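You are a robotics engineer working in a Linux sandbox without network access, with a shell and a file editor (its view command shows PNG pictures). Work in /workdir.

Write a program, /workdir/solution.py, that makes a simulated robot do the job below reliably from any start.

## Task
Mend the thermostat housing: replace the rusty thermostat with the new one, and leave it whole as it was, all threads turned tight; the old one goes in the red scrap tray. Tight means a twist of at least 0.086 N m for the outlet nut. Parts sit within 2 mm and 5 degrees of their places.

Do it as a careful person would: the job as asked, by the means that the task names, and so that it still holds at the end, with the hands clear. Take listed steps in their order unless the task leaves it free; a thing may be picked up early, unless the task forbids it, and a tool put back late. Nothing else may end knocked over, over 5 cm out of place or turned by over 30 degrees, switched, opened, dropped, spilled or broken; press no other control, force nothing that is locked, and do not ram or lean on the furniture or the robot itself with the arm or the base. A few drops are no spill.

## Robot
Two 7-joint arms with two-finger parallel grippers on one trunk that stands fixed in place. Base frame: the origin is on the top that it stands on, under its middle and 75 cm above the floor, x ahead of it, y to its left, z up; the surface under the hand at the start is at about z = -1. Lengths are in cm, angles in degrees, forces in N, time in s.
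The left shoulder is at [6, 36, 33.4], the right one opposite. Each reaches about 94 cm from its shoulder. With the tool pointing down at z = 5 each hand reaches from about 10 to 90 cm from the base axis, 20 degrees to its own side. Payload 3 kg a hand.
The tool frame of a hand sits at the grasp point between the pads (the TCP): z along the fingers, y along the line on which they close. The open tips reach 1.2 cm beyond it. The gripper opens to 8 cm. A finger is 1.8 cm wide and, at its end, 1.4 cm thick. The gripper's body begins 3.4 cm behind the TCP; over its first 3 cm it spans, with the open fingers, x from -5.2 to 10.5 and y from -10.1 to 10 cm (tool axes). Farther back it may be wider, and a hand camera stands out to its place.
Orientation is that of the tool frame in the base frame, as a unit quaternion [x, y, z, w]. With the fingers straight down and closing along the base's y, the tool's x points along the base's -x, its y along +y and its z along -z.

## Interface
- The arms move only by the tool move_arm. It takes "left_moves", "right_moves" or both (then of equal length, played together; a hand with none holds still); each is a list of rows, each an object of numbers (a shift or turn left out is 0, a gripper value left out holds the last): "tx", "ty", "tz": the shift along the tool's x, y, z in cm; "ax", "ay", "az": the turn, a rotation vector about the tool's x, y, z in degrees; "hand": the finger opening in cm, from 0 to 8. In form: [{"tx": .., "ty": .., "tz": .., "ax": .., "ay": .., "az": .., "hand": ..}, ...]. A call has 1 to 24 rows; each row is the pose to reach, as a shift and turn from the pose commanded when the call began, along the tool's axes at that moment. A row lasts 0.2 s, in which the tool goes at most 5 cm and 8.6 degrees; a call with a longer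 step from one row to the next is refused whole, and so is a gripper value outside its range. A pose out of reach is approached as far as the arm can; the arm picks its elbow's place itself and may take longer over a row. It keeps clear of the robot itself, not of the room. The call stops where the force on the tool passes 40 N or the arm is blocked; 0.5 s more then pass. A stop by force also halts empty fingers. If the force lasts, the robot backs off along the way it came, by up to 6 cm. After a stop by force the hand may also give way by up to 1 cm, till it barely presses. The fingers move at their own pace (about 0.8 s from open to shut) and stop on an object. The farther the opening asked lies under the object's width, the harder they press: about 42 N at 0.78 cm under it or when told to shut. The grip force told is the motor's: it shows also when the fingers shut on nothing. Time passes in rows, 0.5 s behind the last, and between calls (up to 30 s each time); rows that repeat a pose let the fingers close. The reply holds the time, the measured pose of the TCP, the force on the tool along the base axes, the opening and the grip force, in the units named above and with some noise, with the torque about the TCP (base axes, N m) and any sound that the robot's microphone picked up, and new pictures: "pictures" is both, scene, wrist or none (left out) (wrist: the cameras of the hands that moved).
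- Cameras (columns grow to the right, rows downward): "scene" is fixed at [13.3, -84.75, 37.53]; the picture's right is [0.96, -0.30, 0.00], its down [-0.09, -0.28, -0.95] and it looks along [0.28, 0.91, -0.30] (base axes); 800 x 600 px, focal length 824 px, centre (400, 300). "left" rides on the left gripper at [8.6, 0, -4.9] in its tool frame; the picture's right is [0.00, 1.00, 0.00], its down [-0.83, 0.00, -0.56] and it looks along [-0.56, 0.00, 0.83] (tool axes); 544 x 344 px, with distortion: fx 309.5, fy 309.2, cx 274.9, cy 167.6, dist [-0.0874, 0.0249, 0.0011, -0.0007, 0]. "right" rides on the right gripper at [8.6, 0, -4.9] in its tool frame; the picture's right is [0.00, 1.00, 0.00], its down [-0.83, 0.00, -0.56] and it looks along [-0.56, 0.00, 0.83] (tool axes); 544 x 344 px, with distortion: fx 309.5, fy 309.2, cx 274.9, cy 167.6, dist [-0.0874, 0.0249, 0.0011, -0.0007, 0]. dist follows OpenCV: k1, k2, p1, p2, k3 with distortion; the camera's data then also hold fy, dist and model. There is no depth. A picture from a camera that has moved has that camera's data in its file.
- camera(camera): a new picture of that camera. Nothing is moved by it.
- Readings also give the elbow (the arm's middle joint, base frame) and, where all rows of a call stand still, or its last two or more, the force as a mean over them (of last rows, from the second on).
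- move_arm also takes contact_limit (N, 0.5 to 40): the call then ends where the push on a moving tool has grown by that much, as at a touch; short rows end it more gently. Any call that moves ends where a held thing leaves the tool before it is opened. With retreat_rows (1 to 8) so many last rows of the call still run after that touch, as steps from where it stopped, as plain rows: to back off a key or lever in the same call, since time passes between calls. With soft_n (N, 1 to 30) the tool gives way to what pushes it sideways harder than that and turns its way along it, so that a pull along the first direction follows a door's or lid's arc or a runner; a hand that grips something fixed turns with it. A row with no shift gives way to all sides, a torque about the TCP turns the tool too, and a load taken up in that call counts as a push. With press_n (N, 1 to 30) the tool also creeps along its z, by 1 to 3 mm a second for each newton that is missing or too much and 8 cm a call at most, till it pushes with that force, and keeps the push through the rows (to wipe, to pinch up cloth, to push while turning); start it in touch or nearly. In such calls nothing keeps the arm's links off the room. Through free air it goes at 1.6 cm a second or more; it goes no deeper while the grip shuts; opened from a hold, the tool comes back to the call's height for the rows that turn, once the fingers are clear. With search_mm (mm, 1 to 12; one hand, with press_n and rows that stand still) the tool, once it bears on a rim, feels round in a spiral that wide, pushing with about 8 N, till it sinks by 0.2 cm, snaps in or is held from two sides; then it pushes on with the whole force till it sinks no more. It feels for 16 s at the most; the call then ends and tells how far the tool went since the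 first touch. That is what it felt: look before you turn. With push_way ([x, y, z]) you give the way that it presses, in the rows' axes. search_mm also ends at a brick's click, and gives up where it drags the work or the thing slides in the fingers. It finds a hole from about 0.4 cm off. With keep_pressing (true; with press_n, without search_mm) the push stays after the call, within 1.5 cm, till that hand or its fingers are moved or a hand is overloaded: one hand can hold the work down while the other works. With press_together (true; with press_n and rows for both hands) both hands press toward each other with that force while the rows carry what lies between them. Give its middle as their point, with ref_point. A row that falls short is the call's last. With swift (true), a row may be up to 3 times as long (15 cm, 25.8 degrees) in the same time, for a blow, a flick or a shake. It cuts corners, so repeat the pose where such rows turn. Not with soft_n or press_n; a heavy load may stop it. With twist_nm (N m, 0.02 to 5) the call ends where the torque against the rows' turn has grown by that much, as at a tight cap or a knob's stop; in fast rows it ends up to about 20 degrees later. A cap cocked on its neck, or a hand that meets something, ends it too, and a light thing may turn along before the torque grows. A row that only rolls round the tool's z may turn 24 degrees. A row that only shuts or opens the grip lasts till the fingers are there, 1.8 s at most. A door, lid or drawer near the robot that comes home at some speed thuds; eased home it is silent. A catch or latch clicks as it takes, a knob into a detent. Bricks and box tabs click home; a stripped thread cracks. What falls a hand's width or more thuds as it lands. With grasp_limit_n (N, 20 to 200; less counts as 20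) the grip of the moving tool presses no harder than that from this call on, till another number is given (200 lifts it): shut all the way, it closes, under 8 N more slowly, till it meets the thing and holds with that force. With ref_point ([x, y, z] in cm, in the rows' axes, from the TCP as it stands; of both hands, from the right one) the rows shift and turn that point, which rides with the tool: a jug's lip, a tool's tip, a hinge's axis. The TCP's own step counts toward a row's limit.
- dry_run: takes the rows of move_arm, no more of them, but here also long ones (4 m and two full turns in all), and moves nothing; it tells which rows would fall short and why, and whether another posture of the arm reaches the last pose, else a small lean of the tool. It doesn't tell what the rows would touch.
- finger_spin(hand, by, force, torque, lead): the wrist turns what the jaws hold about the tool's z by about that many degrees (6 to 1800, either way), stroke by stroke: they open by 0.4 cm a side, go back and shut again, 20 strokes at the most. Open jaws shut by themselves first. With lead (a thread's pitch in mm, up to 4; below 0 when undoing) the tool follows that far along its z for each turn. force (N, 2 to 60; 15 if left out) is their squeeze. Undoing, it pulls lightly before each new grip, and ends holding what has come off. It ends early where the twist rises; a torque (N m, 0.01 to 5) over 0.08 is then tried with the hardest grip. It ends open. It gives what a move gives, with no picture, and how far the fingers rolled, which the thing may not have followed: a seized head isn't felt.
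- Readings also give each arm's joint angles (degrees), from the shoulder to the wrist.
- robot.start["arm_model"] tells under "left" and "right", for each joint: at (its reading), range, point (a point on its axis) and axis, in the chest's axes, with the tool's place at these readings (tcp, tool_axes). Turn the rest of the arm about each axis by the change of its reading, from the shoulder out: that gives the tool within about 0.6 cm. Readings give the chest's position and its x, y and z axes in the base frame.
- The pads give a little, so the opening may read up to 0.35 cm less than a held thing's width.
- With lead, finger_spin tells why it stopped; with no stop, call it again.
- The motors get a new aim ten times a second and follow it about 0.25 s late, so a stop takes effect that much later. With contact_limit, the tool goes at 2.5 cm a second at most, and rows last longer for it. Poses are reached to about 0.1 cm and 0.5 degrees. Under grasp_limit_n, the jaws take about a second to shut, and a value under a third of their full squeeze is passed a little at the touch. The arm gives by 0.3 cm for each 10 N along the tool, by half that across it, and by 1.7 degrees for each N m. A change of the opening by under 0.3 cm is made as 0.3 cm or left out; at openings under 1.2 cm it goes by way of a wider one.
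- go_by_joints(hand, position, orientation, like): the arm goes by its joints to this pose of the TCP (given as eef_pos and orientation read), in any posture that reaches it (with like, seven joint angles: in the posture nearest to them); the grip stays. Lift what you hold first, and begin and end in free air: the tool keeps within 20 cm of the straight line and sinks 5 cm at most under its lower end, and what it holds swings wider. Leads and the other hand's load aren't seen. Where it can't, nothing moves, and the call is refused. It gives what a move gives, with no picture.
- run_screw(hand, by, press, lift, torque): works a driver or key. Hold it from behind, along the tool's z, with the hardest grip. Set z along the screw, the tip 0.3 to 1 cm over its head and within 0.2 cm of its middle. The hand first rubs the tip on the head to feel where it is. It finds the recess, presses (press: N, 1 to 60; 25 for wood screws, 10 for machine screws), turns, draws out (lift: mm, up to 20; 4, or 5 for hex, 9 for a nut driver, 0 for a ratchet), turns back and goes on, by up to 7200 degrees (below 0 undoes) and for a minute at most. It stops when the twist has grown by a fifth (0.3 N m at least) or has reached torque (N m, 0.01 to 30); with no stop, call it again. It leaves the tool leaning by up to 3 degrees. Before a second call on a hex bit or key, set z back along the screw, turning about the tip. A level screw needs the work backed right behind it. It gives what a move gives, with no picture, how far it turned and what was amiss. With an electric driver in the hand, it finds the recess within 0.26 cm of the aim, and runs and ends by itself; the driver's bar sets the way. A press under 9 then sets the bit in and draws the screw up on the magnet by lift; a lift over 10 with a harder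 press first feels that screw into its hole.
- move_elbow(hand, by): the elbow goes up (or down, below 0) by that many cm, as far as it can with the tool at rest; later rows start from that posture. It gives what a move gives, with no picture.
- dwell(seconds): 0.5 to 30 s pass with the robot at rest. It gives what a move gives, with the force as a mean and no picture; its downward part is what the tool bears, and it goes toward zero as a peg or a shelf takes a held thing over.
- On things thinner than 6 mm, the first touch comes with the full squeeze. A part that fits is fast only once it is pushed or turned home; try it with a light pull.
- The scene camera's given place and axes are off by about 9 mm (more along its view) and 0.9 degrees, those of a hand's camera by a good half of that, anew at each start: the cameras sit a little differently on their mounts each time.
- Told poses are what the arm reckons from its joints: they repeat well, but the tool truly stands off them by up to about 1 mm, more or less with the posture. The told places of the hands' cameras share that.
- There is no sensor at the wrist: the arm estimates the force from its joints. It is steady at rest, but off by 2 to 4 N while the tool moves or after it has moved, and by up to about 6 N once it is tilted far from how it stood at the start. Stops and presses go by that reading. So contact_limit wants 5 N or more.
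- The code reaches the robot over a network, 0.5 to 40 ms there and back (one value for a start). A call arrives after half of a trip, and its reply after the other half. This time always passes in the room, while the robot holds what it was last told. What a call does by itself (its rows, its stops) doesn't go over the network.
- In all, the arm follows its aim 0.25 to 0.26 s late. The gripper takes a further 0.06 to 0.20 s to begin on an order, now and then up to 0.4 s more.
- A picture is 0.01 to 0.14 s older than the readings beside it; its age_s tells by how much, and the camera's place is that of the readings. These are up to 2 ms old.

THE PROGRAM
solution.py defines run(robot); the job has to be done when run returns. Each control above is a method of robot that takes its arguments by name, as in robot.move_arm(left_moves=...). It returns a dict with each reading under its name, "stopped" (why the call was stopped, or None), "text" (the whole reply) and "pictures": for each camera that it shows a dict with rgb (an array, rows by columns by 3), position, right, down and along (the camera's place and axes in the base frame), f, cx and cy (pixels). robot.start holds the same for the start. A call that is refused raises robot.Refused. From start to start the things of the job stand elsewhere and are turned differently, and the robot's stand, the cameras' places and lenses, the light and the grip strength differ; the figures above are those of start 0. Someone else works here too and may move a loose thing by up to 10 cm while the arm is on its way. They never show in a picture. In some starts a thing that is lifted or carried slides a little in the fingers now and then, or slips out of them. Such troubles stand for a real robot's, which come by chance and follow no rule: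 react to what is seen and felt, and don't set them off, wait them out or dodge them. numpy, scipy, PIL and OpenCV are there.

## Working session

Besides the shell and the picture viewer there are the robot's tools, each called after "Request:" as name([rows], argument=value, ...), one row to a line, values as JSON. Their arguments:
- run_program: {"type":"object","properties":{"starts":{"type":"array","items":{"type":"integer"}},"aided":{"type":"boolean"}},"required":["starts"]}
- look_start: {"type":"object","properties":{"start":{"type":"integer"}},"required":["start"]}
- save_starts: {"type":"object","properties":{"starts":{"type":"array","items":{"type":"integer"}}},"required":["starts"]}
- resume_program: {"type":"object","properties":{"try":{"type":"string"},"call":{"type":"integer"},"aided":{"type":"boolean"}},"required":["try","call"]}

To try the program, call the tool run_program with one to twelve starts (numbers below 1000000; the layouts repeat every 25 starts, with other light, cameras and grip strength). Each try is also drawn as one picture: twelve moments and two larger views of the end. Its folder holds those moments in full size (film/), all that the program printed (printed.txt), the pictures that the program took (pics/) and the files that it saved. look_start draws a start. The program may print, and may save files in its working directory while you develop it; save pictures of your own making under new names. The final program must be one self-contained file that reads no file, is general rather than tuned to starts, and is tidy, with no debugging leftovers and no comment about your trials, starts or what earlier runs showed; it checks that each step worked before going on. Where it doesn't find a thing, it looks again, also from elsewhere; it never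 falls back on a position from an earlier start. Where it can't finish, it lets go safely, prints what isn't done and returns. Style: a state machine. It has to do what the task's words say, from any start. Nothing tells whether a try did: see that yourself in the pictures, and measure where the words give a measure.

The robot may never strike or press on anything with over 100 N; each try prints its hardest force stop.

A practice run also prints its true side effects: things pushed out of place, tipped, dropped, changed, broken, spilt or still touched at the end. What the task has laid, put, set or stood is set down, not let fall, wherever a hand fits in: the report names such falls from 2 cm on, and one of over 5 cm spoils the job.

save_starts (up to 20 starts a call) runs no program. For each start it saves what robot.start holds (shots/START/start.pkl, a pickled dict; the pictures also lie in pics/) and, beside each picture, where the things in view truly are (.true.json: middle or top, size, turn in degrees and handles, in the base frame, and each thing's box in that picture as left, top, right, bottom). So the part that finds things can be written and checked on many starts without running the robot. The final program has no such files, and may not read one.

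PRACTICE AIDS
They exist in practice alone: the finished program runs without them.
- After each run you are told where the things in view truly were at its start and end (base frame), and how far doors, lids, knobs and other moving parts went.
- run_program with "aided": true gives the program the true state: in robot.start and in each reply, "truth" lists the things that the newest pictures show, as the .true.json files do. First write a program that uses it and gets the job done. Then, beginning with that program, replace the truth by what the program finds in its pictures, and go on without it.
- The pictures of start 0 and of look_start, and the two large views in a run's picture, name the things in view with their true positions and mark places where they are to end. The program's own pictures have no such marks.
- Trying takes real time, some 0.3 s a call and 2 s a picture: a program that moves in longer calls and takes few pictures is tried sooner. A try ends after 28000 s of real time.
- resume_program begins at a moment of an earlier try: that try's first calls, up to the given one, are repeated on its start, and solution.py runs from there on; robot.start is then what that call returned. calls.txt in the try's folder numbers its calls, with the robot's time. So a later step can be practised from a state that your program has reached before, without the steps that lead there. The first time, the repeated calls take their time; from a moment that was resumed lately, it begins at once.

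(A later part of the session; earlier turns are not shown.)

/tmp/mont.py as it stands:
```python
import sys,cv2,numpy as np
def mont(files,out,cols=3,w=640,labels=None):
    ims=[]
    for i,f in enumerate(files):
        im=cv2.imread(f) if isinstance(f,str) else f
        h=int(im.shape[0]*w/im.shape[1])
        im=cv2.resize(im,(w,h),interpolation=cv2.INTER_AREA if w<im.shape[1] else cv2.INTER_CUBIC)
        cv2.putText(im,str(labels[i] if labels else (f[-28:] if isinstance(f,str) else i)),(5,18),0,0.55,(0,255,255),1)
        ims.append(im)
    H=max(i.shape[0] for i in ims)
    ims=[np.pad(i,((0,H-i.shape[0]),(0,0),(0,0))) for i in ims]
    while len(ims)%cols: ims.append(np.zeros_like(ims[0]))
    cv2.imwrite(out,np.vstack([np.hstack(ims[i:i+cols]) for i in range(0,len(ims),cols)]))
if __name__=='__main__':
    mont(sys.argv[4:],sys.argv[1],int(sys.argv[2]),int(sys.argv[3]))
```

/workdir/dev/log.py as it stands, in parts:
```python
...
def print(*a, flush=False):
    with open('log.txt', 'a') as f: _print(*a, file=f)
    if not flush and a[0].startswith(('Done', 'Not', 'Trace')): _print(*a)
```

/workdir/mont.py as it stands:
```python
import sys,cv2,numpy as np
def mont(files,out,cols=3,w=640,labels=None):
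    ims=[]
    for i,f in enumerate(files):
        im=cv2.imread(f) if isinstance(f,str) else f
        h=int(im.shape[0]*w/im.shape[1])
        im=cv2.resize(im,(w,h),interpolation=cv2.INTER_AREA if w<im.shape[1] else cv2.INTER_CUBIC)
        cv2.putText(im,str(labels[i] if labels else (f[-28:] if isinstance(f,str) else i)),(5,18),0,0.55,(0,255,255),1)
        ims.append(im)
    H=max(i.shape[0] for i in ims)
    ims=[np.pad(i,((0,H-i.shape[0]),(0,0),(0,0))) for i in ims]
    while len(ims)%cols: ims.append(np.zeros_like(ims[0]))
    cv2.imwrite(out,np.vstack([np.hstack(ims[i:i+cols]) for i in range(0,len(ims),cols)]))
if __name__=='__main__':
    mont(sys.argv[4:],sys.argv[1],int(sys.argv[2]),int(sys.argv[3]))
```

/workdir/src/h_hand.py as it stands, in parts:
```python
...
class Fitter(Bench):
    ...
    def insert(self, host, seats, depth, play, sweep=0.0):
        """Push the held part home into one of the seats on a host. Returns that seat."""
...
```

```bash
cd /workdir && cat src/i_job.py
```

```text
# ---------------------------------------------------------------- the job

class State(Enum):
    SURVEY = auto()
    CALIBRATE = auto()
    CHOOSE = auto()
    UNDO_NUT = auto()
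    REMOVE_OUTLET = auto()
    SCRAP_OLD = auto()
    FIT_NEW = auto()
    FIT_OUTLET = auto()
    FIT_NUT = auto()
    TIGHTEN_NUT = auto()
    PUT_BACK = auto()
    FINISH = auto()
    RECOVER = auto()
    SEARCH = auto()
    STAND_UP = auto()
    MAKE_WAY = auto()
    GIVE_UP = auto()
    DONE = auto()


# Rounds of views for the left hand; the right hand takes their mirror images.
SURVEY_VIEWS = [[(35, 30, 42, -60, 0), (35, 30, 42, -120, 0), (35, 30, 42, -180, 0)],
                [(33, 24, 42, -155, -22), (33, 24, 42, -30, -22)],
                [(32, 40, 42, 0, 0), (32, 40, 42, 40, -15)]]
# How well a thing has to match after each round; with more of the table seen, the best match is more surely right.
SURVEY_MATCHES = (0.22, 0.16, 0.1)
OUTLET_GRIP, LUG_GRIP = Grip(3.6, 3.26, 5.0, tilts=(0, -15, 15, -28, 30)), Grip(-0.2, 1.84, 3.4)
NECK_GRIP, BODY_GRIP = Grip(8.8, 3.26, 5.0, tilts=(0, -15, 15)), Grip(4.3, 6.92, 8.0, range(0, 360, 60), (0,))
NUT_SWEEP, THREAD_START, LAST_FLATS = 38, 8, 9
UNSCREWED = frame_at((0, 0, THREAD_FLATS * PITCH / 6), THREAD_START)
PATIENCE = 8


class Job:
    """The state machine: each state's method does one step, checks it and returns the next state."""

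    def __init__(self, robot):
        thermostat_grip = Grip(3.15, 1.97, 3.6)
        self.housing = Thing('housing', HOUSING, grip=NECK_GRIP)
        self.outlet = Thing('outlet', OUTLET, period=120, grip=OUTLET_GRIP)
        self.nuts = [Thing('nut', NUT, period=60, grip=Grip(0.3, 1.27, 2.2, range(0, 360, 60))) for _ in STUDS]
        self.old = Thing('rusty thermostat', thermostat_solids('brown', 'brown'), period=ROUND, grip=thermostat_grip)
        self.new = Thing('new thermostat', thermostat_solids('grey', 'rubber'), period=ROUND, grip=thermostat_grip)
        self.tray = Thing('scrap tray', TRAY, period=180)
        self.leaflet = Thing('leaflet', LEAFLET)
        self.seats = {nut: frame_at((*stud, NUT_SEAT), bearing(-stud)) for nut, stud in zip(self.nuts, STUDS)}
        self.seats[self.outlet] = frame_at((0, 0, OUTLET_SEAT))
        self.seats[self.old] = frame_at((0, 0, THERMOSTAT_SEAT))
        self.housing.bear(dict(self.seats))
        self.seats[self.new] = self.seats[self.old]
        self.bench = Fitter(robot, self.housing, [self.tray, self.leaflet, self.new])
        self.twists = {}
        self.interrupted, self.failures = None, Counter()

    def survey(self):
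        """Find the housing, the tray, the leaflet and the new thermostat."""
        bench, pictures, missing = self.bench, [], list(self.bench.things)
        for views, match in zip(SURVEY_VIEWS, SURVEY_MATCHES):
            for arm in bench.arms:
                arm.move([*arm.pose[:2], 42, *arm.pose[3:]], opening=8)
                for view in views:
                    arm.move(np.multiply(view, (1, arm.sign, 1, arm.sign, 1)))
                    pictures.append(bench.look(arm))
                seat_camera([picture for picture in pictures if picture.arm is arm])
            for thing in list(missing):
                frames = [frame_at((18, 0, bench.table), yaw) for yaw in range(0, thing.period, 10)]
                found = [other for other in bench.things if other not in missing]
                for picture, other in product(pictures, found):
                    picture.hide_thing(other)
                if spot(pictures, thing, frames, (40, 60), found, count=16, rise=0.3) > match:
                    missing.remove(thing)
            if not missing:
                bench.set_table(self.housing.place[2])
                bench.map_table(pictures, self.leaflet)
                return State.CALIBRATE
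        raise Trouble('not found: ' + ', '.join(thing.name for thing in missing))

    def calibrate(self):
        """Begin with the arm that stands farther from the housing."""
        bench = self.bench
        bench.take_up(max(bench.arms, key=lambda arm: -arm.sign * self.housing.place[1]))
        bench.calibrate(self.housing)
        bench.set_table(self.housing.place[2])
        return State.CHOOSE

    def choose(self):
        """Tell the next step from what stands where."""
        bench, fitted = self.bench, self.housing.parts
        opening, loose_nut = self.new not in fitted, any(nut in fitted and nut not in self.twists for nut in self.nuts)
        bolted = any(nut in fitted and self.flats_up(nut) < THREAD_FLATS / 2 for nut in self.nuts)
        self.housing.grip = NECK_GRIP if bolted else None if self.outlet in fitted else BODY_GRIP
        self.outlet.grip = OUTLET_GRIP
        due = {State.SEARCH: bench.lost,
               State.CALIBRATE: not any(arm.calibrated for arm in bench.arms),
               State.MAKE_WAY: bench.hemmed_in and self.housing.grip,
               State.STAND_UP: self.fallen(),
               State.UNDO_NUT: opening and loose_nut,
               State.REMOVE_OUTLET: opening and self.outlet in fitted,
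               State.SCRAP_OLD: self.old not in self.tray.parts,
               State.FIT_NEW: opening,
               State.FIT_OUTLET: self.outlet not in fitted,
               State.TIGHTEN_NUT: loose_nut,
               State.FIT_NUT: len(self.twists) < len(self.nuts),
               State.PUT_BACK: self.housing in bench.homes}
        return next((state for state in due if due[state]), State.FINISH)

    def fallen(self):
        """The things that do not stand on the table and that a hand may get at."""
        return [thing for thing in self.bench.things if not (self.bench.stands(thing) or thing in self.bench.hemmed_in)]

    def nut_costs(self, frames, change):
        """What it costs to turn the hardest nut with the housing in each frame, at a price for changing arms."""
        bench = self.bench
        tasks = np.array([swept(grasp_pose(nut, frame @ self.seats[nut], yaw), NUT_SWEEP)
                          for frame in frames for nut in self.nuts for yaw in (0, 180)])
        costs = [bench.rate(arm, tasks, spare=self.housing)[0] + change * (arm is not bench.arm) for arm in bench.arms]
        return np.reshape(costs, (2, len(frames), 3, 2)).min(3).max(2).min(0)

    def make_room(self, bearable):
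        """Where the hands have too little room to turn the nuts, stand the housing in the open."""
        here = self.nut_costs([self.housing.frame], 0)[0]
        if self.housing.grip and here > bearable:
            frame, cost = self.open_place()
            if cost < here - 2:
                self.move_housing(frame)

    def open_place(self):
        """The frame in which the housing is easiest to work on, and what that costs."""
        housing = self.housing
        places = self.bench.free_places(housing, 0.0, (housing.place + HUB) / 2, 24, 3.0)
        if not (places and self.bench.hemmed_in):
            places.append(housing.place)
        moves = list(product(places, (0, -25, 25, -50, 50)))
        frames = [frame_at(place, housing.yaw + turn) for place, turn in moves]
        parked = [nut.place for nut in self.nuts if nut in self.bench.things]
        effort = [np.linalg.norm(place - housing.place) / 8 + abs(turn) / 40
                  + sum(max(14 - np.linalg.norm(place - other), 0) for other in parked) for place, turn in moves]
        return min(zip(frames, self.nut_costs(frames, 2) + effort), key=lambda option: option[1])

    def move_housing(self, frame):
        bench, housing = self.bench, self.housing
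        goal = Goal([frame], host=housing)
        bench.fetch(housing, goal)
        bench.homes.setdefault(housing, frame_at((*housing.place[:2], bench.table), housing.yaw))
        bench.set_down(goal)

    def flats_up(self, nut):
        """By how many flats a nut on its stud is undone."""
        return round((self.housing.parts[nut][2, 3] - NUT_SEAT) / PITCH * 6)

    def reach_nut(self, nut):
        self.bench.reach(nut, [(0, 0), (180, 0)], lambda arm: np.array([0, 4]), NUT_SWEEP)
        self.bench.arm.move(raised(self.bench.arm.pose, TURNING_RISE))
        self.bench.workplace.frame = self.housing.frame

    def undo_nut(self):
        """Take one nut off and stand it on the table."""
        bench, housing = self.bench, self.housing
        nut = next(nut for nut in self.nuts if nut in housing.parts)
        self.make_room(AWKWARD * (0.5 if nut is self.nuts[0] else 1.5))
        self.reach_nut(nut)
        arm = bench.arm
        if not self.flats_up(nut):
            wrench_nut(arm, 0, 30)
        bench.screw(nut, THREAD_FLATS + 1 - self.flats_up(nut))
        for flat in range(24):
            middle = arm.pose if flat else raised(arm.pose, -TURNING_RISE)
            arm.move(turned(middle, -30))
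            arm.jaws(0)
            arm.move(turned(middle, THREAD_START))
            if not bench.is_threaded(housing):
                break
            arm.move(turned(middle, 30))
            arm.jaws(NUT_SLACK)
            arm.move(raised(middle, PITCH / 6))
        else:
            raise Trouble('a nut does not come off')
        housing.bear({**housing.parts, nut: self.seats[nut] @ UNSCREWED})
        bench.lift(nut)
        bench.park()
        return State.CHOOSE

    def remove_outlet(self):
        """Draw the outlet off its studs and stand it on the table."""
        self.bench.shift(self.outlet, Goal(self.bench.parking(self.outlet, (self.housing.place + HUB) / 2)))
        return State.CHOOSE

    def is_scrapped(self):
        """Whether the hand camera shows the rusty thermostat in the scrap tray."""
        self.bench.find(self.tray)
        inside = np.stack(np.meshgrid(np.arange(-6.0, 7), np.arange(-4.0, 5), 2.5), -1)[:, :, 0]
        return np.sum(plan_view([self.bench.look()], carried(self.tray.frame, inside), ['rust'])[0] > 0.4) >= 5

    def scrap_old(self):
        """Stand the rusty thermostat in the scrap tray."""
        bench, tray = self.bench, self.tray
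        seats = [frame_at((x, 0, TRAY_FLOOR), yaw) for x in (0, -2, 2) for yaw in self.old.grip.yaws]
        bench.bring(self.old, Goal(tray.frame @ seats, host=tray))
        seat = bench.hover(tray, seats, 0.6)
        bench.lower(tray.frame @ seat)
        bench.release(seat, tray)
        if not self.is_scrapped():
            raise bench.lose(self.old, 'is not in the scrap tray')
        return State.CHOOSE

    def fit(self, part, seats, depth, tilt):
        bench, housing = self.bench, self.housing
        bench.bring(part, Goal(housing.frame @ seats, host=housing, tilt=tilt))
        bench.release(bench.insert(housing, seats, depth, 0.14), housing)
        if not bench.sits(part, bench.look()):
            raise bench.lose(part, 'does not sit right')

    def fit_new(self):
        """Seat the new thermostat."""
        self.fit(self.new, [frame_at((0, 0, THERMOSTAT_SEAT), yaw) for yaw in self.new.grip.yaws], 0.45, SUNK_TILT)
        return State.CHOOSE

    def fit_outlet(self):
        """Slide the outlet back over the studs."""
        self.make_room(1.5 * AWKWARD)
        self.fit(self.outlet, [self.seats[self.outlet]], STUD_TOP - OUTLET_SEAT, max(OUTLET_GRIP.tilts))
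        return State.CHOOSE

    def fit_nut(self):
        """Start one nut on its thread."""
        bench, housing = self.bench, self.housing
        nut = min((nut for nut in self.nuts if nut not in housing.parts), key=lambda nut: nut in bench.hemmed_in)
        seats = [self.seats[nut] @ UNSCREWED @ frame_at(0, yaw) for yaw in (0, 180)]
        self.make_room(1.5 * AWKWARD)
        bench.bring(nut, Goal(housing.frame @ seats, host=housing, tilt=0, sweep=NUT_SWEEP))
        bench.insert(housing, seats, 0.4, 0.09, NUT_SWEEP)
        arm = bench.arm
        middle = turned(raised(arm.pose, 0.1), -THREAD_START)
        arm.move(turned(middle, -30))
        if not bench.is_threaded(housing):
            raise Trouble('a nut has not caught its thread')
        bench.let_go(seats[0] @ frame_at(0, -THREAD_START), housing)
        arm.jaws(NUT_SLACK)
        arm.move(raised(middle, TURNING_RISE))
        return State.TIGHTEN_NUT

    def tighten_nut(self):
        """Run the started nut down and turn it till the twist says that it is tight."""
        bench = self.bench
        nut = next(nut for nut in self.nuts if nut in self.housing.parts and nut not in self.twists)
        if np.linalg.norm(bench.arm.position - grasp_pose(nut, bench.frame(nut), 0)[:3]) > 0.6:
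            self.reach_nut(nut)
        bench.screw(nut, min(LAST_FLATS - self.flats_up(nut), 0))
        twist = bench.tighten(nut)
        self.housing.bear({**self.housing.parts, nut: self.seats[nut]})
        bench.arm.move(raised(bench.arm.pose, 3.5), step=1.0)
        if not bench.sits(nut, bench.look()):
            raise Trouble('a nut does not bear on the outlet')
        self.twists[nut] = twist
        return State.CHOOSE

    def put_back(self):
        """Return the housing to where it was taken from."""
        self.move_housing(self.bench.homes[self.housing])
        del self.bench.homes[self.housing]
        return State.CHOOSE

    def finish(self):
        """Take the hand clear of the work."""
        self.bench.withdraw()
        print('Done. Twists of the nuts:', ', '.join(f'{twist:.2f} N m' for twist in self.twists.values()))
        return State.DONE

    def recover(self):
        """Empty the hand after a step that failed."""
        bench = self.bench
        if not bench.arm or self.failures[self.interrupted] > PATIENCE:
            return State.GIVE_UP
        bench.balks.update([thing for thing in bench.hemmed_in if bench.balks[thing] < 3])
        bench.free_hand()
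        return State.CHOOSE

    def search(self):
        """Find a lost thing: in its seat, or else wherever it lies."""
        bench, housing, thing = self.bench, self.housing, self.bench.lost[-1]
        if housing in bench.things:
            if not bench.arm.calibrated:
                bench.calibrate(housing)
            seat = self.seats[thing] @ UNSCREWED if thing in self.nuts else self.seats.get(thing)
            if seat is not None and bench.finds_seated(thing, housing, seat):
                return State.CHOOSE
        bench.search(thing, housing.place + (0, 0, OUTLET_SEAT))
        if bench.stands(thing):
            del self.failures[State.STAND_UP]
        return State.CHOOSE

    def stand_up(self):
        """Stand a fallen part on the table.

        Where no hand gets at it, the outlet is taken by its top lug, and the rusty thermostat may stay in the tray.
        """
        bench, part = self.bench, self.fallen()[0]
        try:
            bench.pick_up_fallen(part)
        except OutOfReach:
            if part is self.old and self.tray.distance(carried(part.frame, part.corners.mean(0)[None])) < 0:
                bench.detach(part)
                self.tray.bear({part: np.linalg.inv(self.tray.frame) @ part.frame})
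                return State.CHOOSE
            if part is not self.outlet:
                raise
            part.grip = LUG_GRIP._replace(beside=1.05 * STUDS[np.argmax(STUDS @ part.frame[2, :2])])
            bench.pick_up_fallen(part)
        bench.park()
        return State.CHOOSE

    def make_way(self):
        """Move the neighbour that hinders most away from a thing that no hand gets at; after a failure, the next."""
        bench = self.bench
        sought = next(iter(bench.hemmed_in))
        movable = [thing for thing in bench.things
                   if thing.grip and bench.stands(thing) and thing not in bench.hemmed_in]
        movable.sort(key=lambda thing: thing.distance(sought.place[None]) - thing.top)
        neighbour = movable and movable[self.failures[State.MAKE_WAY] % len(movable)]
        try:
            if neighbour is self.housing:
                self.move_housing(self.open_place()[0])
            elif neighbour:
                bench.shift(neighbour, Goal(bench.parking(neighbour, (neighbour.place + HUB) / 2)))
        finally:
            bench.hemmed_in.clear()
        if sought in bench.things and not bench.stands(sought):
            bench.miss(sought)
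        return State.CHOOSE

    def give_up(self):
        """Let go safely and tell what is left."""
        bench = self.bench
        for step in (bench.free_hand, bench.lay_down, bench.withdraw) if bench.arm else ():
            with suppress(Trouble, bench.robot.Refused):
                step()
        done = {'scrapping the rusty thermostat': self.old in self.tray.parts,
                'seating the new thermostat': self.new in self.housing.parts,
                'refitting the outlet': self.new in self.housing.parts and self.outlet in self.housing.parts,
                'tightening the nuts': len(self.twists) == len(self.nuts),
                'putting the housing back': self.housing not in bench.homes}
        print('Not done:', ', '.join(step for step in done if not done[step]) or 'taking the hand clear')
        return State.DONE

    def work(self, state):
        while state is not State.DONE:
            try:
                state = getattr(self, state.name.lower())()
            except (Trouble, self.bench.robot.Refused) as trouble:
                print(f'{state.name}: {trouble}')
                if state is not State.RECOVER:
                    self.interrupted = state
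                self.failures[self.interrupted] += 1
                state = State.RECOVER


def run(robot):
    Job(robot).work(State.SURVEY)
```

```bash
cd /workdir && python - <<'E'
import glob,sys,re
sys.path.insert(0,'.')
from mont import mont
fs=[];ls=[]
for d in sorted(glob.glob('runs/059_start*')):
    p=sorted(glob.glob(d+'/pics/*.png'),key=lambda f:int(re.findall(r'(\d+)_[a-z]+.png',f)[0]))
    fs.append(p[-1]);ls.append(d[-9:])
mont(fs,'view/end059.png',3,520,ls)
E
cat src/h_*.py
```

```text
# ---------------------------------------------------------------- handling things

TIGHT_TWIST, WRENCH_SQUEEZE, WRENCH_PRESS = 0.086, 28, 0.45
# A nut is turned with the fingertips this much higher than it is carried, clear of its flange.
TURNING_RISE = 0.22
# Where a part that does not go in is tried next, in steps of the play of its fit.
PECKS = np.vstack([np.zeros((2, 2)), heading(np.arange(6) * 60), 1.8 * heading(np.arange(10) * 36)])
# How far the tool may be tilted where it reaches down between the studs.
SUNK_TILT = 15
PARKING_YAWS = range(0, 360, 60)
# How a part may have moved in the jaws: its slide along the fingers as a share of its radius, and its swivel.
SLIPS = [(0, 0), (0.09, 0), (0.18, 0), (0, -12), (0, 12), (0, -24), (0, 24), (0.18, -12), (0.18, 12)]
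# The tilts of the tool with which a fallen part is stood up; close over the table only the middle ones are possible.
ROCKING = np.array([-40, -28, -22, -12, 0, 15, 30, 38, 45, 52, 60])
# A part that is let go at a greater lean than this stays lying.
TIPPING = 50

# Where a part is to go: frames to choose from and their prices, the thing that is to bear it,
# how far the tool may be tilted there, and how far it has to turn to both sides.
Goal = namedtuple('Goal', 'frames prices host tilt sweep', defaults=[0.0, None, 90, 0.0])


def swept(pose, sweep):
    """The task of taking a pose and turning by the sweep to both sides."""
    return [pose, turned(pose, -sweep), turned(pose, sweep)] if sweep else [pose]


def tip_reach(slant):
    """How far the fingertips reach beyond the TCP along a way that slants from them."""
    return abs(heading(slant)) @ (1.2, 0.9)


def grasp_pose(part, frame, yaw, tilt=0.0):
    """The pose that grasps a part in a frame: a wide one by its top if the hand is on that side, else by its foot."""
    yaw = bearing(frame[:, 0]) + yaw
    slant = wrap(tilt - np.degrees(np.arctan2(frame[:2, 2] @ heading(yaw), frame[2, 2])))
    height = part.grip.tips + tip_reach(slant) if part.wide and abs(slant) < 90 else 0.3
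    x, y, z = carried(frame, (*part.grip.beside, height))
    floor = carried(frame, part.corners)[:, 2].min()
    return np.array([x, y, max(z, floor + 0.3 + tip_reach(tilt)), yaw, tilt])


def spin_nut(arm, flats):
    """Turn the nut between the open jaws by so many flats (above 0: undo), in strokes of 30 degrees to each side."""
    poses, openings, middle, way = [], [], arm.pose, np.sign(flats)
    for _ in range(abs(flats)):
        poses += [turned(middle, way * angle) for angle in (10, -10, -30)]
        for angle in (-30, -10, 10, 30, 30):
            poses.append(turned(raised(middle, way * PITCH * (angle + 30) / 360), way * angle))
        openings += [NUT_SLACK] * 3 + [NUT_PINCH] * 4 + [NUT_SLACK]
        middle = raised(middle, way * PITCH / 6)
    stopped = arm.play(poses + [turned(middle, way * 15), middle], openings, grasp_limit_n=200)
    if stopped:
        raise Trouble(f'the nut cannot be turned: {stopped}')


def felt_twist(arm):
    """The mean torque over a few small turns in the tightening direction; each move shifts the single readings."""
    readings = []
    for _ in range(8):
        arm.move(turned(arm.pose, -1))
        readings.append(arm.twist)
    return np.mean(readings)


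def wrench_nut(arm, first, last):
    """One firm stroke between two angles that also holds the housing down. Returns the twist if the nut sticks fast.

    A nut that sticks pries the jaws apart, so their squeeze limits the twist. It is read against that of open jaws.
    """
    middle, twist = arm.pose, None
    arm.move(turned(middle, first), opening=NUT_SLACK, turn=20)
    narrowest = arm.jaws(0, WRENCH_SQUEEZE)
    if narrowest < NUT_PINCH:
        raise Trouble('there is no nut between the jaws')
    arm.move(raised(arm.pose, -WRENCH_PRESS), step=0.06)
    for pose in subdivide([arm.pose, turned(arm.pose, last - first)], 1, 10):
        arm.move(pose, turn=20)
        narrowest = min(narrowest, arm.gap)
        if last < first and arm.gap > narrowest + 0.05:
            twist = felt_twist(arm)
            break
    arm.move(raised(arm.pose, WRENCH_PRESS), opening=NUT_SLACK, step=0.12)
    if twist is None:
        arm.move(raised(middle, PITCH * (last - first) / 360), turn=20)
        return None
    arm.move(turned(middle, 8), turn=20)
    return twist - felt_twist(arm)


class Fitter(Bench):
    """Picks things up and puts them down."""

    def look(self, arm=None):
        picture = super().look(arm)
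        if self.held:
            self.check_hold(picture)
        return picture

    def check_hold(self, picture):
        """See that the part is still in the jaws, and whether it has slid or swivelled there."""
        arm, part = self.arm, self.held
        if arm.gap < part.grip.width - 0.35:
            raise self.lose(part, 'has slipped out of the fingers')
        expected = part.frame
        freedom = (0.3, 0.1, 0.3, 1, 8, 3) if part.wide else (0, 0, 0.3, 0, 0, 0)
        for slide, swivel in SLIPS if part.wide else SLIPS[:1]:
            part.frame = arm.frame @ nudge([0, 0, slide * part.radius, 0, np.radians(swivel), 0]) @ self.hold
            share = align([picture], part, self.things, freedom, arm.pose[3], reaches=(16, 10, 6, 4, 3, 2))
            if share > (0.7 if slide or swivel else 0.5):
                if np.linalg.norm(carried(part.frame - expected, part.corners), axis=1).max() > 0.12:
                    self.hold = np.linalg.inv(arm.frame) @ part.frame
                break
        part.frame = arm.frame @ self.hold

    def reach(self, part, grips, extra, sweep=0.0, limit=HOPELESS):
        """Put the open jaws round a part, in the easiest of the grips (yaw, tilt)."""
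        host = self.host(part)
        opening = part.grip.opening + 0.7 * (host.lean > 15)
        for _ in range(5):
            tasks = [swept(grasp_pose(part, self.frame(part), *grip), sweep) for grip in grips]
            self.hemmed_in.discard(host)
            try:
                index = self.approach(tasks, opening, host, extra, limit)
            except OutOfReach:
                self.hemmed_in.add(host)
                raise
            above = carried(self.frame(part), part.corners)[:, 2].max() - tasks[index][0][2] + 1.8
            if not self.arm.calibrated:
                self.calibrate(host)
            elif self.find(host):
                self.arm.lower(raised(grasp_pose(part, self.frame(part), *grips[index]), above))
                if self.find(host):
                    pose = grasp_pose(part, self.frame(part), *grips[index])
                    self.arm.settle(raised(pose, above), 0.08)
                    self.arm.lower(pose, step=0.3)
                    self.arm.settle(pose, 0.06)
                    return
        raise self.lose(host, 'does not stay in one place')

    def grasp(self, part):
        """Shut the jaws on a part, which draws it to their middle, and see where along the pads it lies."""
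        arm = self.arm
        excess = arm.jaws(0) - part.grip.width
        if not -0.3 < excess < (0.3 if self.stands(self.host(part)) else 1.0):
            raise self.lose(part, 'is not in the jaws as it should be')
        self.detach(part)
        del self.balks[part]
        self.origins = [frame_at(part.place, arm.pose[3])] if self.stands(part) else []
        spin = (bearing(part.frame[:3, :3].T @ arm.axes[:, 1]) - 90) * part.alike_all_round
        hold = np.linalg.inv(arm.frame) @ part.frame @ frame_at(0, spin)
        if part.wide:
            hold[:3, :3] = Rotation.align_vectors(hold[:3, 2] * (1, 0, 1), hold[:3, 2])[0].as_matrix() @ hold[:3, :3]
        hold[1, 3] = -hold[1, 2] * part.corners[:, 2].max() / 2
        part.frame = arm.frame @ hold
        if align([self.look()], part, self.things, (0.2, 0, 0, 0, 0, 0), arm.pose[3]) > 0.7:
            hold = np.linalg.inv(arm.frame) @ part.frame
        self.held, self.hold = part, hold

    def lift(self, part):
        """Take the part between the jaws and draw it gently out of what it sits in."""
        self.grasp(part)
        self.arm.move(raised(self.arm.pose, 4.0 if part.wide and not self.stands(part) else 1.0), step=0.6)
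        self.look()

    def carrying_pose(self, frame):
        """The tool pose that brings the held part into a frame."""
        return pose_of(frame @ np.linalg.inv(self.hold))

    def onward(self, part, goal):
        """What it costs to bring a part to a goal: by arm, by yaw and tilt of the grip, and by frame."""
        yaws = [0] if part.alike_all_round or not goal.host else part.grip.yaws
        tilts = np.array(part.grip.tilts)
        allowed = abs(tilts) <= goal.tilt
        tasks = np.array([swept(grasp_pose(part, frame, yaw, tilt), goal.sweep)
                          for yaw, tilt, frame in product(yaws, tilts[allowed], goal.frames)])
        costs = np.full((2, len(yaws), len(tilts), len(goal.frames)), HOPELESS)
        rated = [self.rate(arm, tasks, part.grip.opening, goal.host or part)[0] for arm in self.arms]
        costs[:, :, allowed] = np.reshape(rated, costs[:, :, allowed].shape)
        return costs + goal.prices + abs(tilts[:, None]) / (2 if goal.tilt < 90 else 5)

    def fetch(self, part, goal, bearable=HOPELESS):
        """Pick a part up in a grip that also gets it to a goal, unless that adds more to the cost than is bearable."""
        grips = np.array(list(product(part.grip.yaws, part.grip.tilts)))
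        sunk = carried(self.frame(part), part.corners)[:, 2].max() < self.host(part).top - 0.5
        costs = np.array([np.resize(cost, len(grips)) for cost in self.onward(part, goal).min(3)])
        costs += HOPELESS * sunk * (abs(grips[:, 1]) > SUNK_TILT)
        self.reach(part, grips, lambda arm: costs[self.arms.index(arm)], limit=min(costs.min() + bearable, HOPELESS))
        self.lift(part)

    def parking(self, part, near, spread=3.5):
        """Frames in which a part can stand on the table: where it was taken from, and apart from everything."""
        places = self.free_places(part, 1.0 + 2.0 / part.radius, near, 28, spread + 0.7 * part.radius)
        frames = self.origins * (part is self.held) + [frame_at(*option) for option in product(places, PARKING_YAWS)]
        if not frames:
            raise Trouble(f'there is no room for the {part.name}')
        return frames

    def stopover(self, part, goal):
        """Places on the table, priced by what it costs to take a part from there to a goal."""
        frames = self.parking(part, HUB)
        costs = self.onward(part, Goal(frames)) + self.onward(part, goal).min((1, 3), keepdims=True)
        prices = costs.min((0, 1, 2)).reshape(-1, len(PARKING_YAWS)).min(1)
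        return Goal(frames, prices.repeat(len(PARKING_YAWS)))

    def shift(self, part, goal):
        """Take a part and stand it on the table."""
        self.fetch(part, goal)
        self.set_down(goal)

    def bring(self, part, goal):
        """Take a part in a grip that gets it to a goal, by way of the table if that is easier."""
        try:
            self.fetch(part, goal, AWKWARD)
        except OutOfReach:
            stopover = self.stopover(part, goal)
            with suppress(OutOfReach):
                self.fetch(part, stopover)
            if self.held:
                self.set_down(stopover)
            self.fetch(part, goal)

    def pick_up_fallen(self, part):
        """Pick a fallen part up with the tool tilted its way, so that it stands once the tool is tilted back."""
        grips = list(product(bearing(part.frame[:, 2]) - part.yaw + np.arange(0, 360, 22.5), ROCKING))
        x, y, z = (part.frame[:3, 2] @ tool_axes([grasp_pose(part, part.frame, *grip) for grip in grips])).T
        slants, skews = np.degrees(np.arctan2(x, -z)), np.degrees(np.arctan2(abs(y), np.hypot(x, z)))
        costs = abs(slants - np.clip(slants, -22, 45)) / 2 + abs(slants) / 10 + skews / 2
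        if part.wide:
            from_top_only = part.lean < 120 and not any(part.grip.beside)
            costs += HOPELESS * ((skews > 25) | from_top_only & (abs(slants) > 88))
        self.reach(part, grips, lambda arm: costs - costs.min())
        self.lift(part)

    def hover(self, host, seats, height, sweep=0.0):
        """Bring the held part to a height over one of the seats on a host, best the first. Returns that seat."""
        for _ in range(4):
            tasks = [swept(self.carrying_pose(host.frame @ seat), sweep) for seat in seats]
            seat = seats[self.approach(tasks, None, host, lambda arm: 4.0 * (np.arange(len(seats)) > 0))]
            if self.find(host):
                self.arm.move(raised(self.carrying_pose(host.frame @ seat), height), step=1.0)
                if self.find(host):
                    return seat
        raise Trouble(f'the {host.name} does not stay in one place')

    def sinks_to(self, pose):
        """Lower the held part a little beyond a pose. Returns whether nothing held it up before that."""
        self.arm.go(raised(pose, -0.12), step=0.1)
        return self.arm.position[2] < pose[2] + 0.18

    def lower(self, frame):
        """Lower the held part the last bit, till it stands in a frame."""
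        if not any(self.sinks_to(self.carrying_pose(frame)) for _ in range(2)):
            if self.arm.position[2] > self.carrying_pose(frame)[2] + 0.5:
                raise Trouble(f'the {self.held.name} does not come down')

    def let_go(self, frame, host=None):
        """The held part now stands in a frame, by itself or relative to a host."""
        part, self.held = self.held, None
        if host:
            host.bear({**host.parts, part: frame})
        else:
            part.frame = frame
            self.things.append(part)

    def release(self, frame, host=None):
        arm, opening = self.arm, self.held.grip.opening
        self.let_go(frame, host)
        arm.move(raised(arm.pose, 0.1))
        arm.jaws(opening)
        arm.move(raised(arm.pose, 3.5), step=1.0)

    def set_down(self, goal):
        """Put the held part on the table, in the easiest of a goal's frames."""
        part, tasks = self.held, [[self.carrying_pose(frame)] for frame in goal.frames]
        frame = goal.frames[self.approach(tasks, part.grip.opening, extra=lambda arm: goal.prices)]
        self.check_bare(frame[:3, 3], self.look())
        self.arm.lower(raised(self.carrying_pose(frame), 0.6))
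        self.look()
        self.lower(frame)
        self.release(frame)
        if not self.stands(part):
            raise self.lose(part, 'was put down askew')
        self.find(part)

    def check_bare(self, place, picture):
        """See that nothing unknown stands where the held part is to go."""
        for thing in self.things:
            picture.hide_thing(thing)
        picture.clear = cv2.erode(picture.clear, np.ones((15, 15)))
        cells = self.cells()
        taken = (plan_view([picture], cells, ['table'])[0] < 0.05) & self.bare
        if np.sum(taken & (np.linalg.norm(cells - place, axis=2) < self.held.radius + 2)) > self.held.radius:
            self.bare, self.origins = self.bare & ~taken, []
            raise Trouble(f'something stands where the {self.held.name} was to go')

    def stance(self, tilt):
        """The frame of the held part over the origin, with the tool at a tilt and as low as a table lets it come."""
        frame = np.eye(4)
        frame[:3] = tool_axes((0, 0, 0, 0, tilt)) @ self.hold[:3]
        lowest = min(carried(frame, self.held.corners)[:, 2].min(), -0.15 - tip_reach(tilt))
        frame[:3, 3] = 0, 0, frame[2, 3] - lowest
        return frame

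    def park(self):
        """Put the held part on a free piece of the table: upright, or else lying so that it can be stood up next."""
        part, slant = self.held, self.carrying_pose(np.eye(4))[4]
        tilts = [slant] if abs(slant) < 20 else [np.clip(slant, ROCKING[0], ROCKING[-1]), -22, 15, 45]
        places = self.parking(part, (self.arm.position + HUB) / 2, 3.5 if abs(slant) < 20 else 5.0)
        frames = np.concatenate([places @ self.stance(tilt) for tilt in tilts])
        leans = np.degrees(np.arccos(np.clip(frames[:, 2, 2], -1, 1)))
        prices, lying = np.interp(leans, (0, TIPPING, 100, 180), (0, TIPPING, TIPPING, 170)), leans > TIPPING
        if lying.any():
            regrips = [[(*frame[:2, 3], self.table + 2, bearing(frame[:, 2]), 40)] for frame in frames[lying]]
            prices[lying] += np.interp(self.rate(self.arm, np.array(regrips))[0], (0, 60, 230), (0, 30, 45))
        try:
            self.set_down(Goal(frames, prices - prices.min()))
        except OutOfReach:
            self.set_down(Goal(frames, prices / 5))

    def insert(self, host, seats, depth, play, sweep=0.0):
        """Push the held part home into one of the seats on a host. Returns that seat."""
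        seat = self.hover(host, seats, depth + 0.4, sweep)
        for peck in PECKS:
            pose = self.carrying_pose(host.frame @ seat) + (*play * peck, 0, 0, 0)
            self.arm.settle(raised(pose, depth + 0.15), play / 3)
            if all(self.sinks_to(raised(pose, height)) for height in (depth - 0.5, 0) if height >= 0):
                self.look()
                return seat
            self.arm.move(raised(pose, depth + 0.4), step=0.4)
            if not self.find(host):
                break
        raise Trouble(f'the {self.held.name} does not go into its place')

    def sits(self, part, picture):
        """Whether a picture shows a part where it belongs on its host."""
        host = self.host(part)
        if not self.sees(host, picture):
            return False
        part.frame = seat = self.frame(part)
        hiding = [Thing(other.name, other.solids, self.frame(other)) for other in host.parts if other is not part]
        share = align([picture], part, hiding, (0.3, 0.3, 0.3, 4, 4, 4) if part.wide else (0, 0, 0.3, 0, 0, 4))
        off = np.linalg.norm(carried(part.frame - seat, part.corners.mean(0)))
        return share > 0.4 and off < 0.2 and part.lean < 3.5

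    def finds_seated(self, part, host, seat):
        """Whether a part that was lost over its seat on a host has dropped into it, as two close views must show."""
        last, place = part.frame, carried(host.frame, seat[:3, 3])
        if np.linalg.norm((place - part.place)[:2]) > 4:
            return False
        host.bear({**host.parts, part: seat})
        try:
            seated = sum(self.sits(part, picture) for picture in self.close_views(part, place)) >= 2
        finally:
            self.detach(part)
            part.frame = last
        if seated:
            self.lost.remove(part)
            host.bear({**host.parts, part: seat})
        return seated

    def is_threaded(self, host):
        """Whether the gripped nut is on its thread: it resists a short pull, or a longer one tips its host."""
        arm = self.arm
        pose, bearing_down = arm.pose, arm.force[2]
        arm.move(raised(pose, 0.35), step=0.12)
        threaded = bearing_down - arm.force[2] > 3.5
        if not threaded:
            arm.move(raised(pose, 1.0), step=0.2)
            tipped = Thing(host.name, host.solids, host.frame)
            align([self.look()], tipped, self.around(host), (0.3, 0.3, 0.5, 5, 5, 3), reaches=(24, 16, 10, 6, 4, 3))
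            threaded = carried(tipped.frame, within(host.frame, pose[:3]))[2] > pose[2] + 0.4
        arm.move(pose, step=0.12)
        return threaded

    def check_still(self, host):
        """See that a host has not turned along with a nut."""
        before = host.frame
        if not self.sees(host, self.look()) or angle_between(before, host.frame) > 8:
            self.homes.setdefault(host, before)
            raise Trouble(f'the {host.name} turns along with a nut')

    def note_turn(self, nut, flats):
        host = self.host(nut)
        frame = host.parts[nut].copy()
        frame[2, 3] = max(frame[2, 3] + flats * PITCH / 6, NUT_SEAT)
        host.bear({**host.parts, nut: frame})
        self.check_still(host)

    def screw(self, nut, flats):
        """Run the nut between the open jaws up (above 0) or down its stud."""
        for count in np.diff(np.linspace(0, flats, 2 + abs(flats) // 12).round().astype(int)):
            spin_nut(self.arm, count)
            self.note_turn(nut, count)

    def tighten(self, nut):
        """Turn the nut between the open jaws down firmly till it is tight. Returns the twist that it has borne."""
        beginnings = []
        for _ in range(27):
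            twist = wrench_nut(self.arm, beginnings.pop() if beginnings else 30, -30)
            self.note_turn(nut, -1)
            if twist is not None and twist > 1.25 * TIGHT_TWIST:
                return twist
            if twist is not None:
                # The jaws may have shut on the nut's corners, where they have no purchase.
                beginnings = beginnings or [30, -10, 10]
        raise Trouble('a nut does not get tight')

    def free_hand(self):
        """Put down what the hand holds, or let go of what it touches, and lift it clear."""
        arm = self.arm
        arm.strive(arm.pose, opening=0 if self.held else min(arm.gap + 0.7, 8), grasp_limit_n=200)
        if self.held:
            self.look()
            self.park()
        else:
            arm.strive(raised(arm.pose, np.clip(HUB[2] - arm.pose[2], 0, 4)), step=1.0)

    def lay_down(self):
        """Lower what the hand still holds onto whatever is under it, and let go."""
        if self.held:
            self.arm.go(raised(self.arm.pose, self.table - self.arm.pose[2]), step=0.5, contact_limit=8)
            self.release(self.arm.frame @ self.hold)
```

View /workdir/view/end059.png

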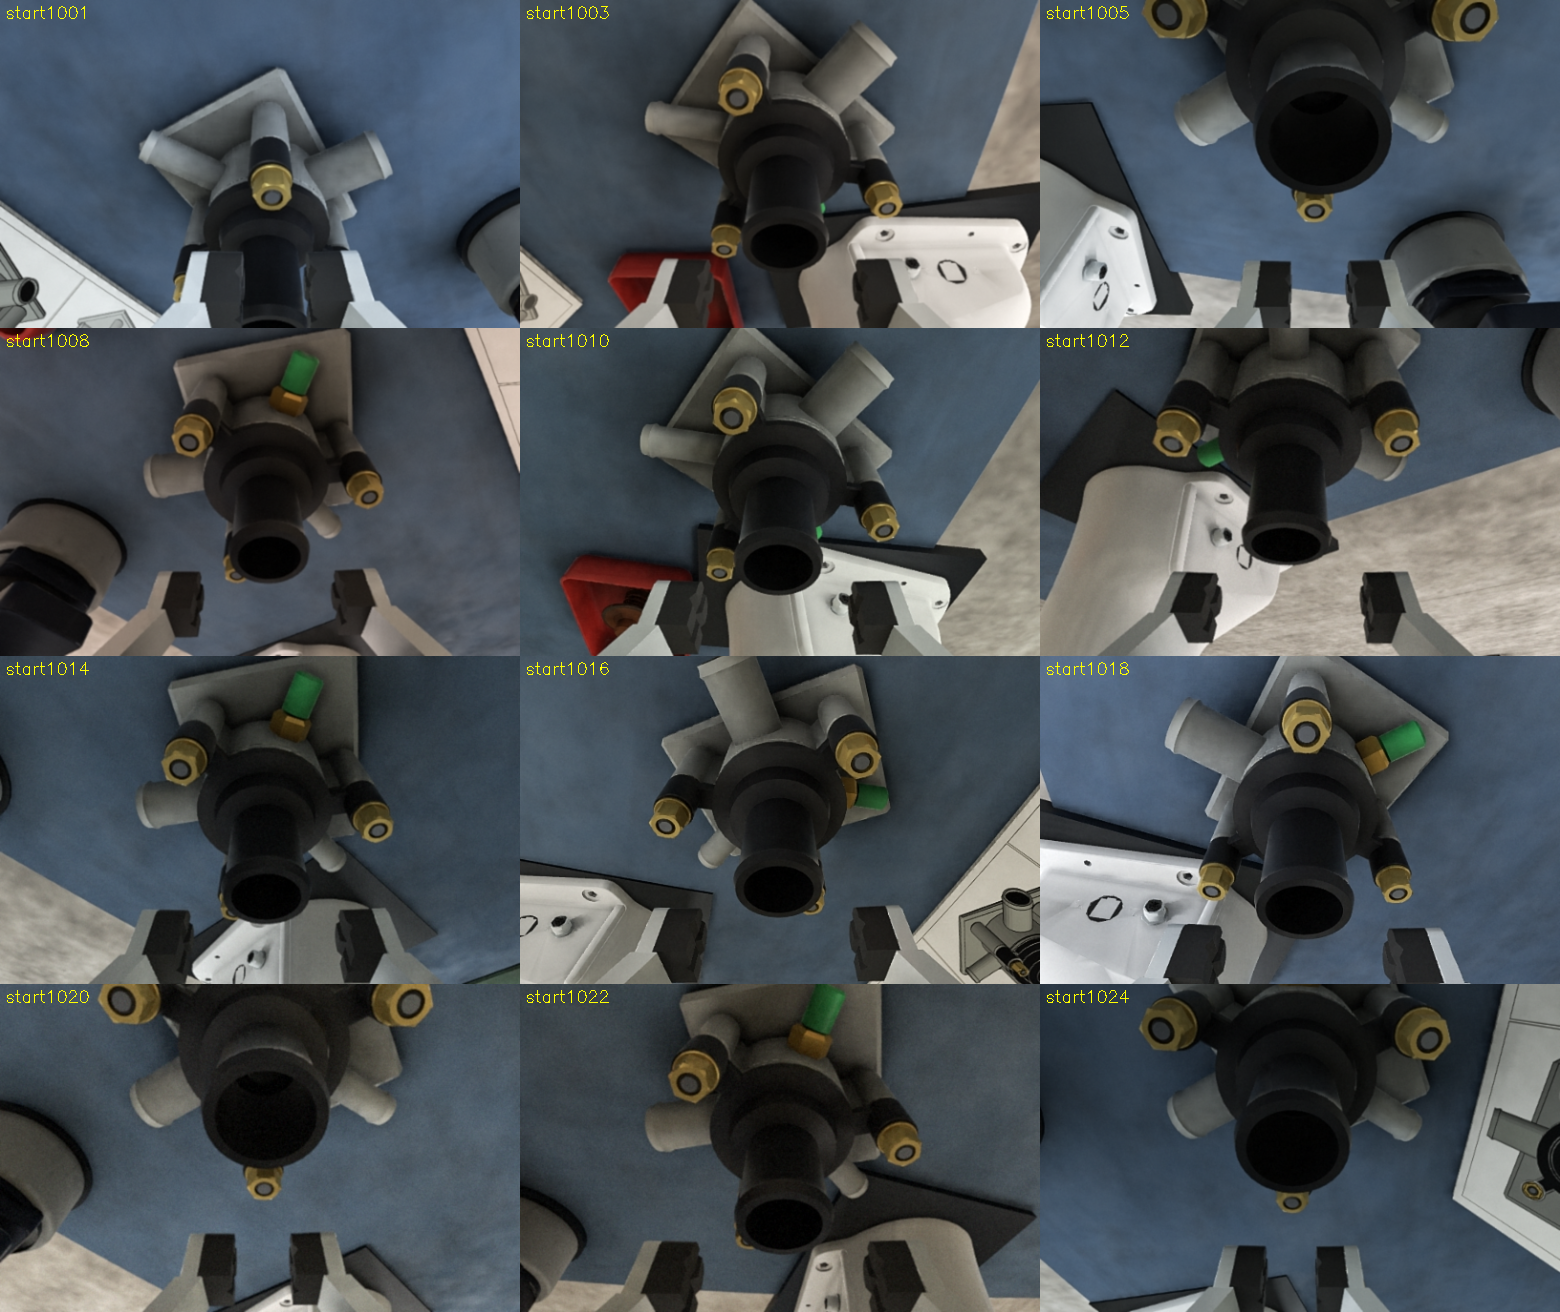

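```bash
cd /workdir && python - <<'E'
import glob,sys,re
sys.path.insert(0,'.')
from mont import mont
d='runs/059_start1001'
p=sorted(glob.glob(d+'/pics/*.png'),key=lambda f:int(re.findall(r'(\d+)_[a-z]+.png',f)[0]))
print(len(p))
n=lambda f:int(re.findall(r'(\d+)_[a-z]+.png',f)[0])
q=[f for f in p if 330<n(f)<520]
print(len(q))
mont(q[:56],'view/m1001.png',8,240,[n(f) for f in q[:56]])
q=p[-36:]
mont(q,'view/m1001b.png',6,300,[n(f) for f in q])
E
```

```text
156
34
```

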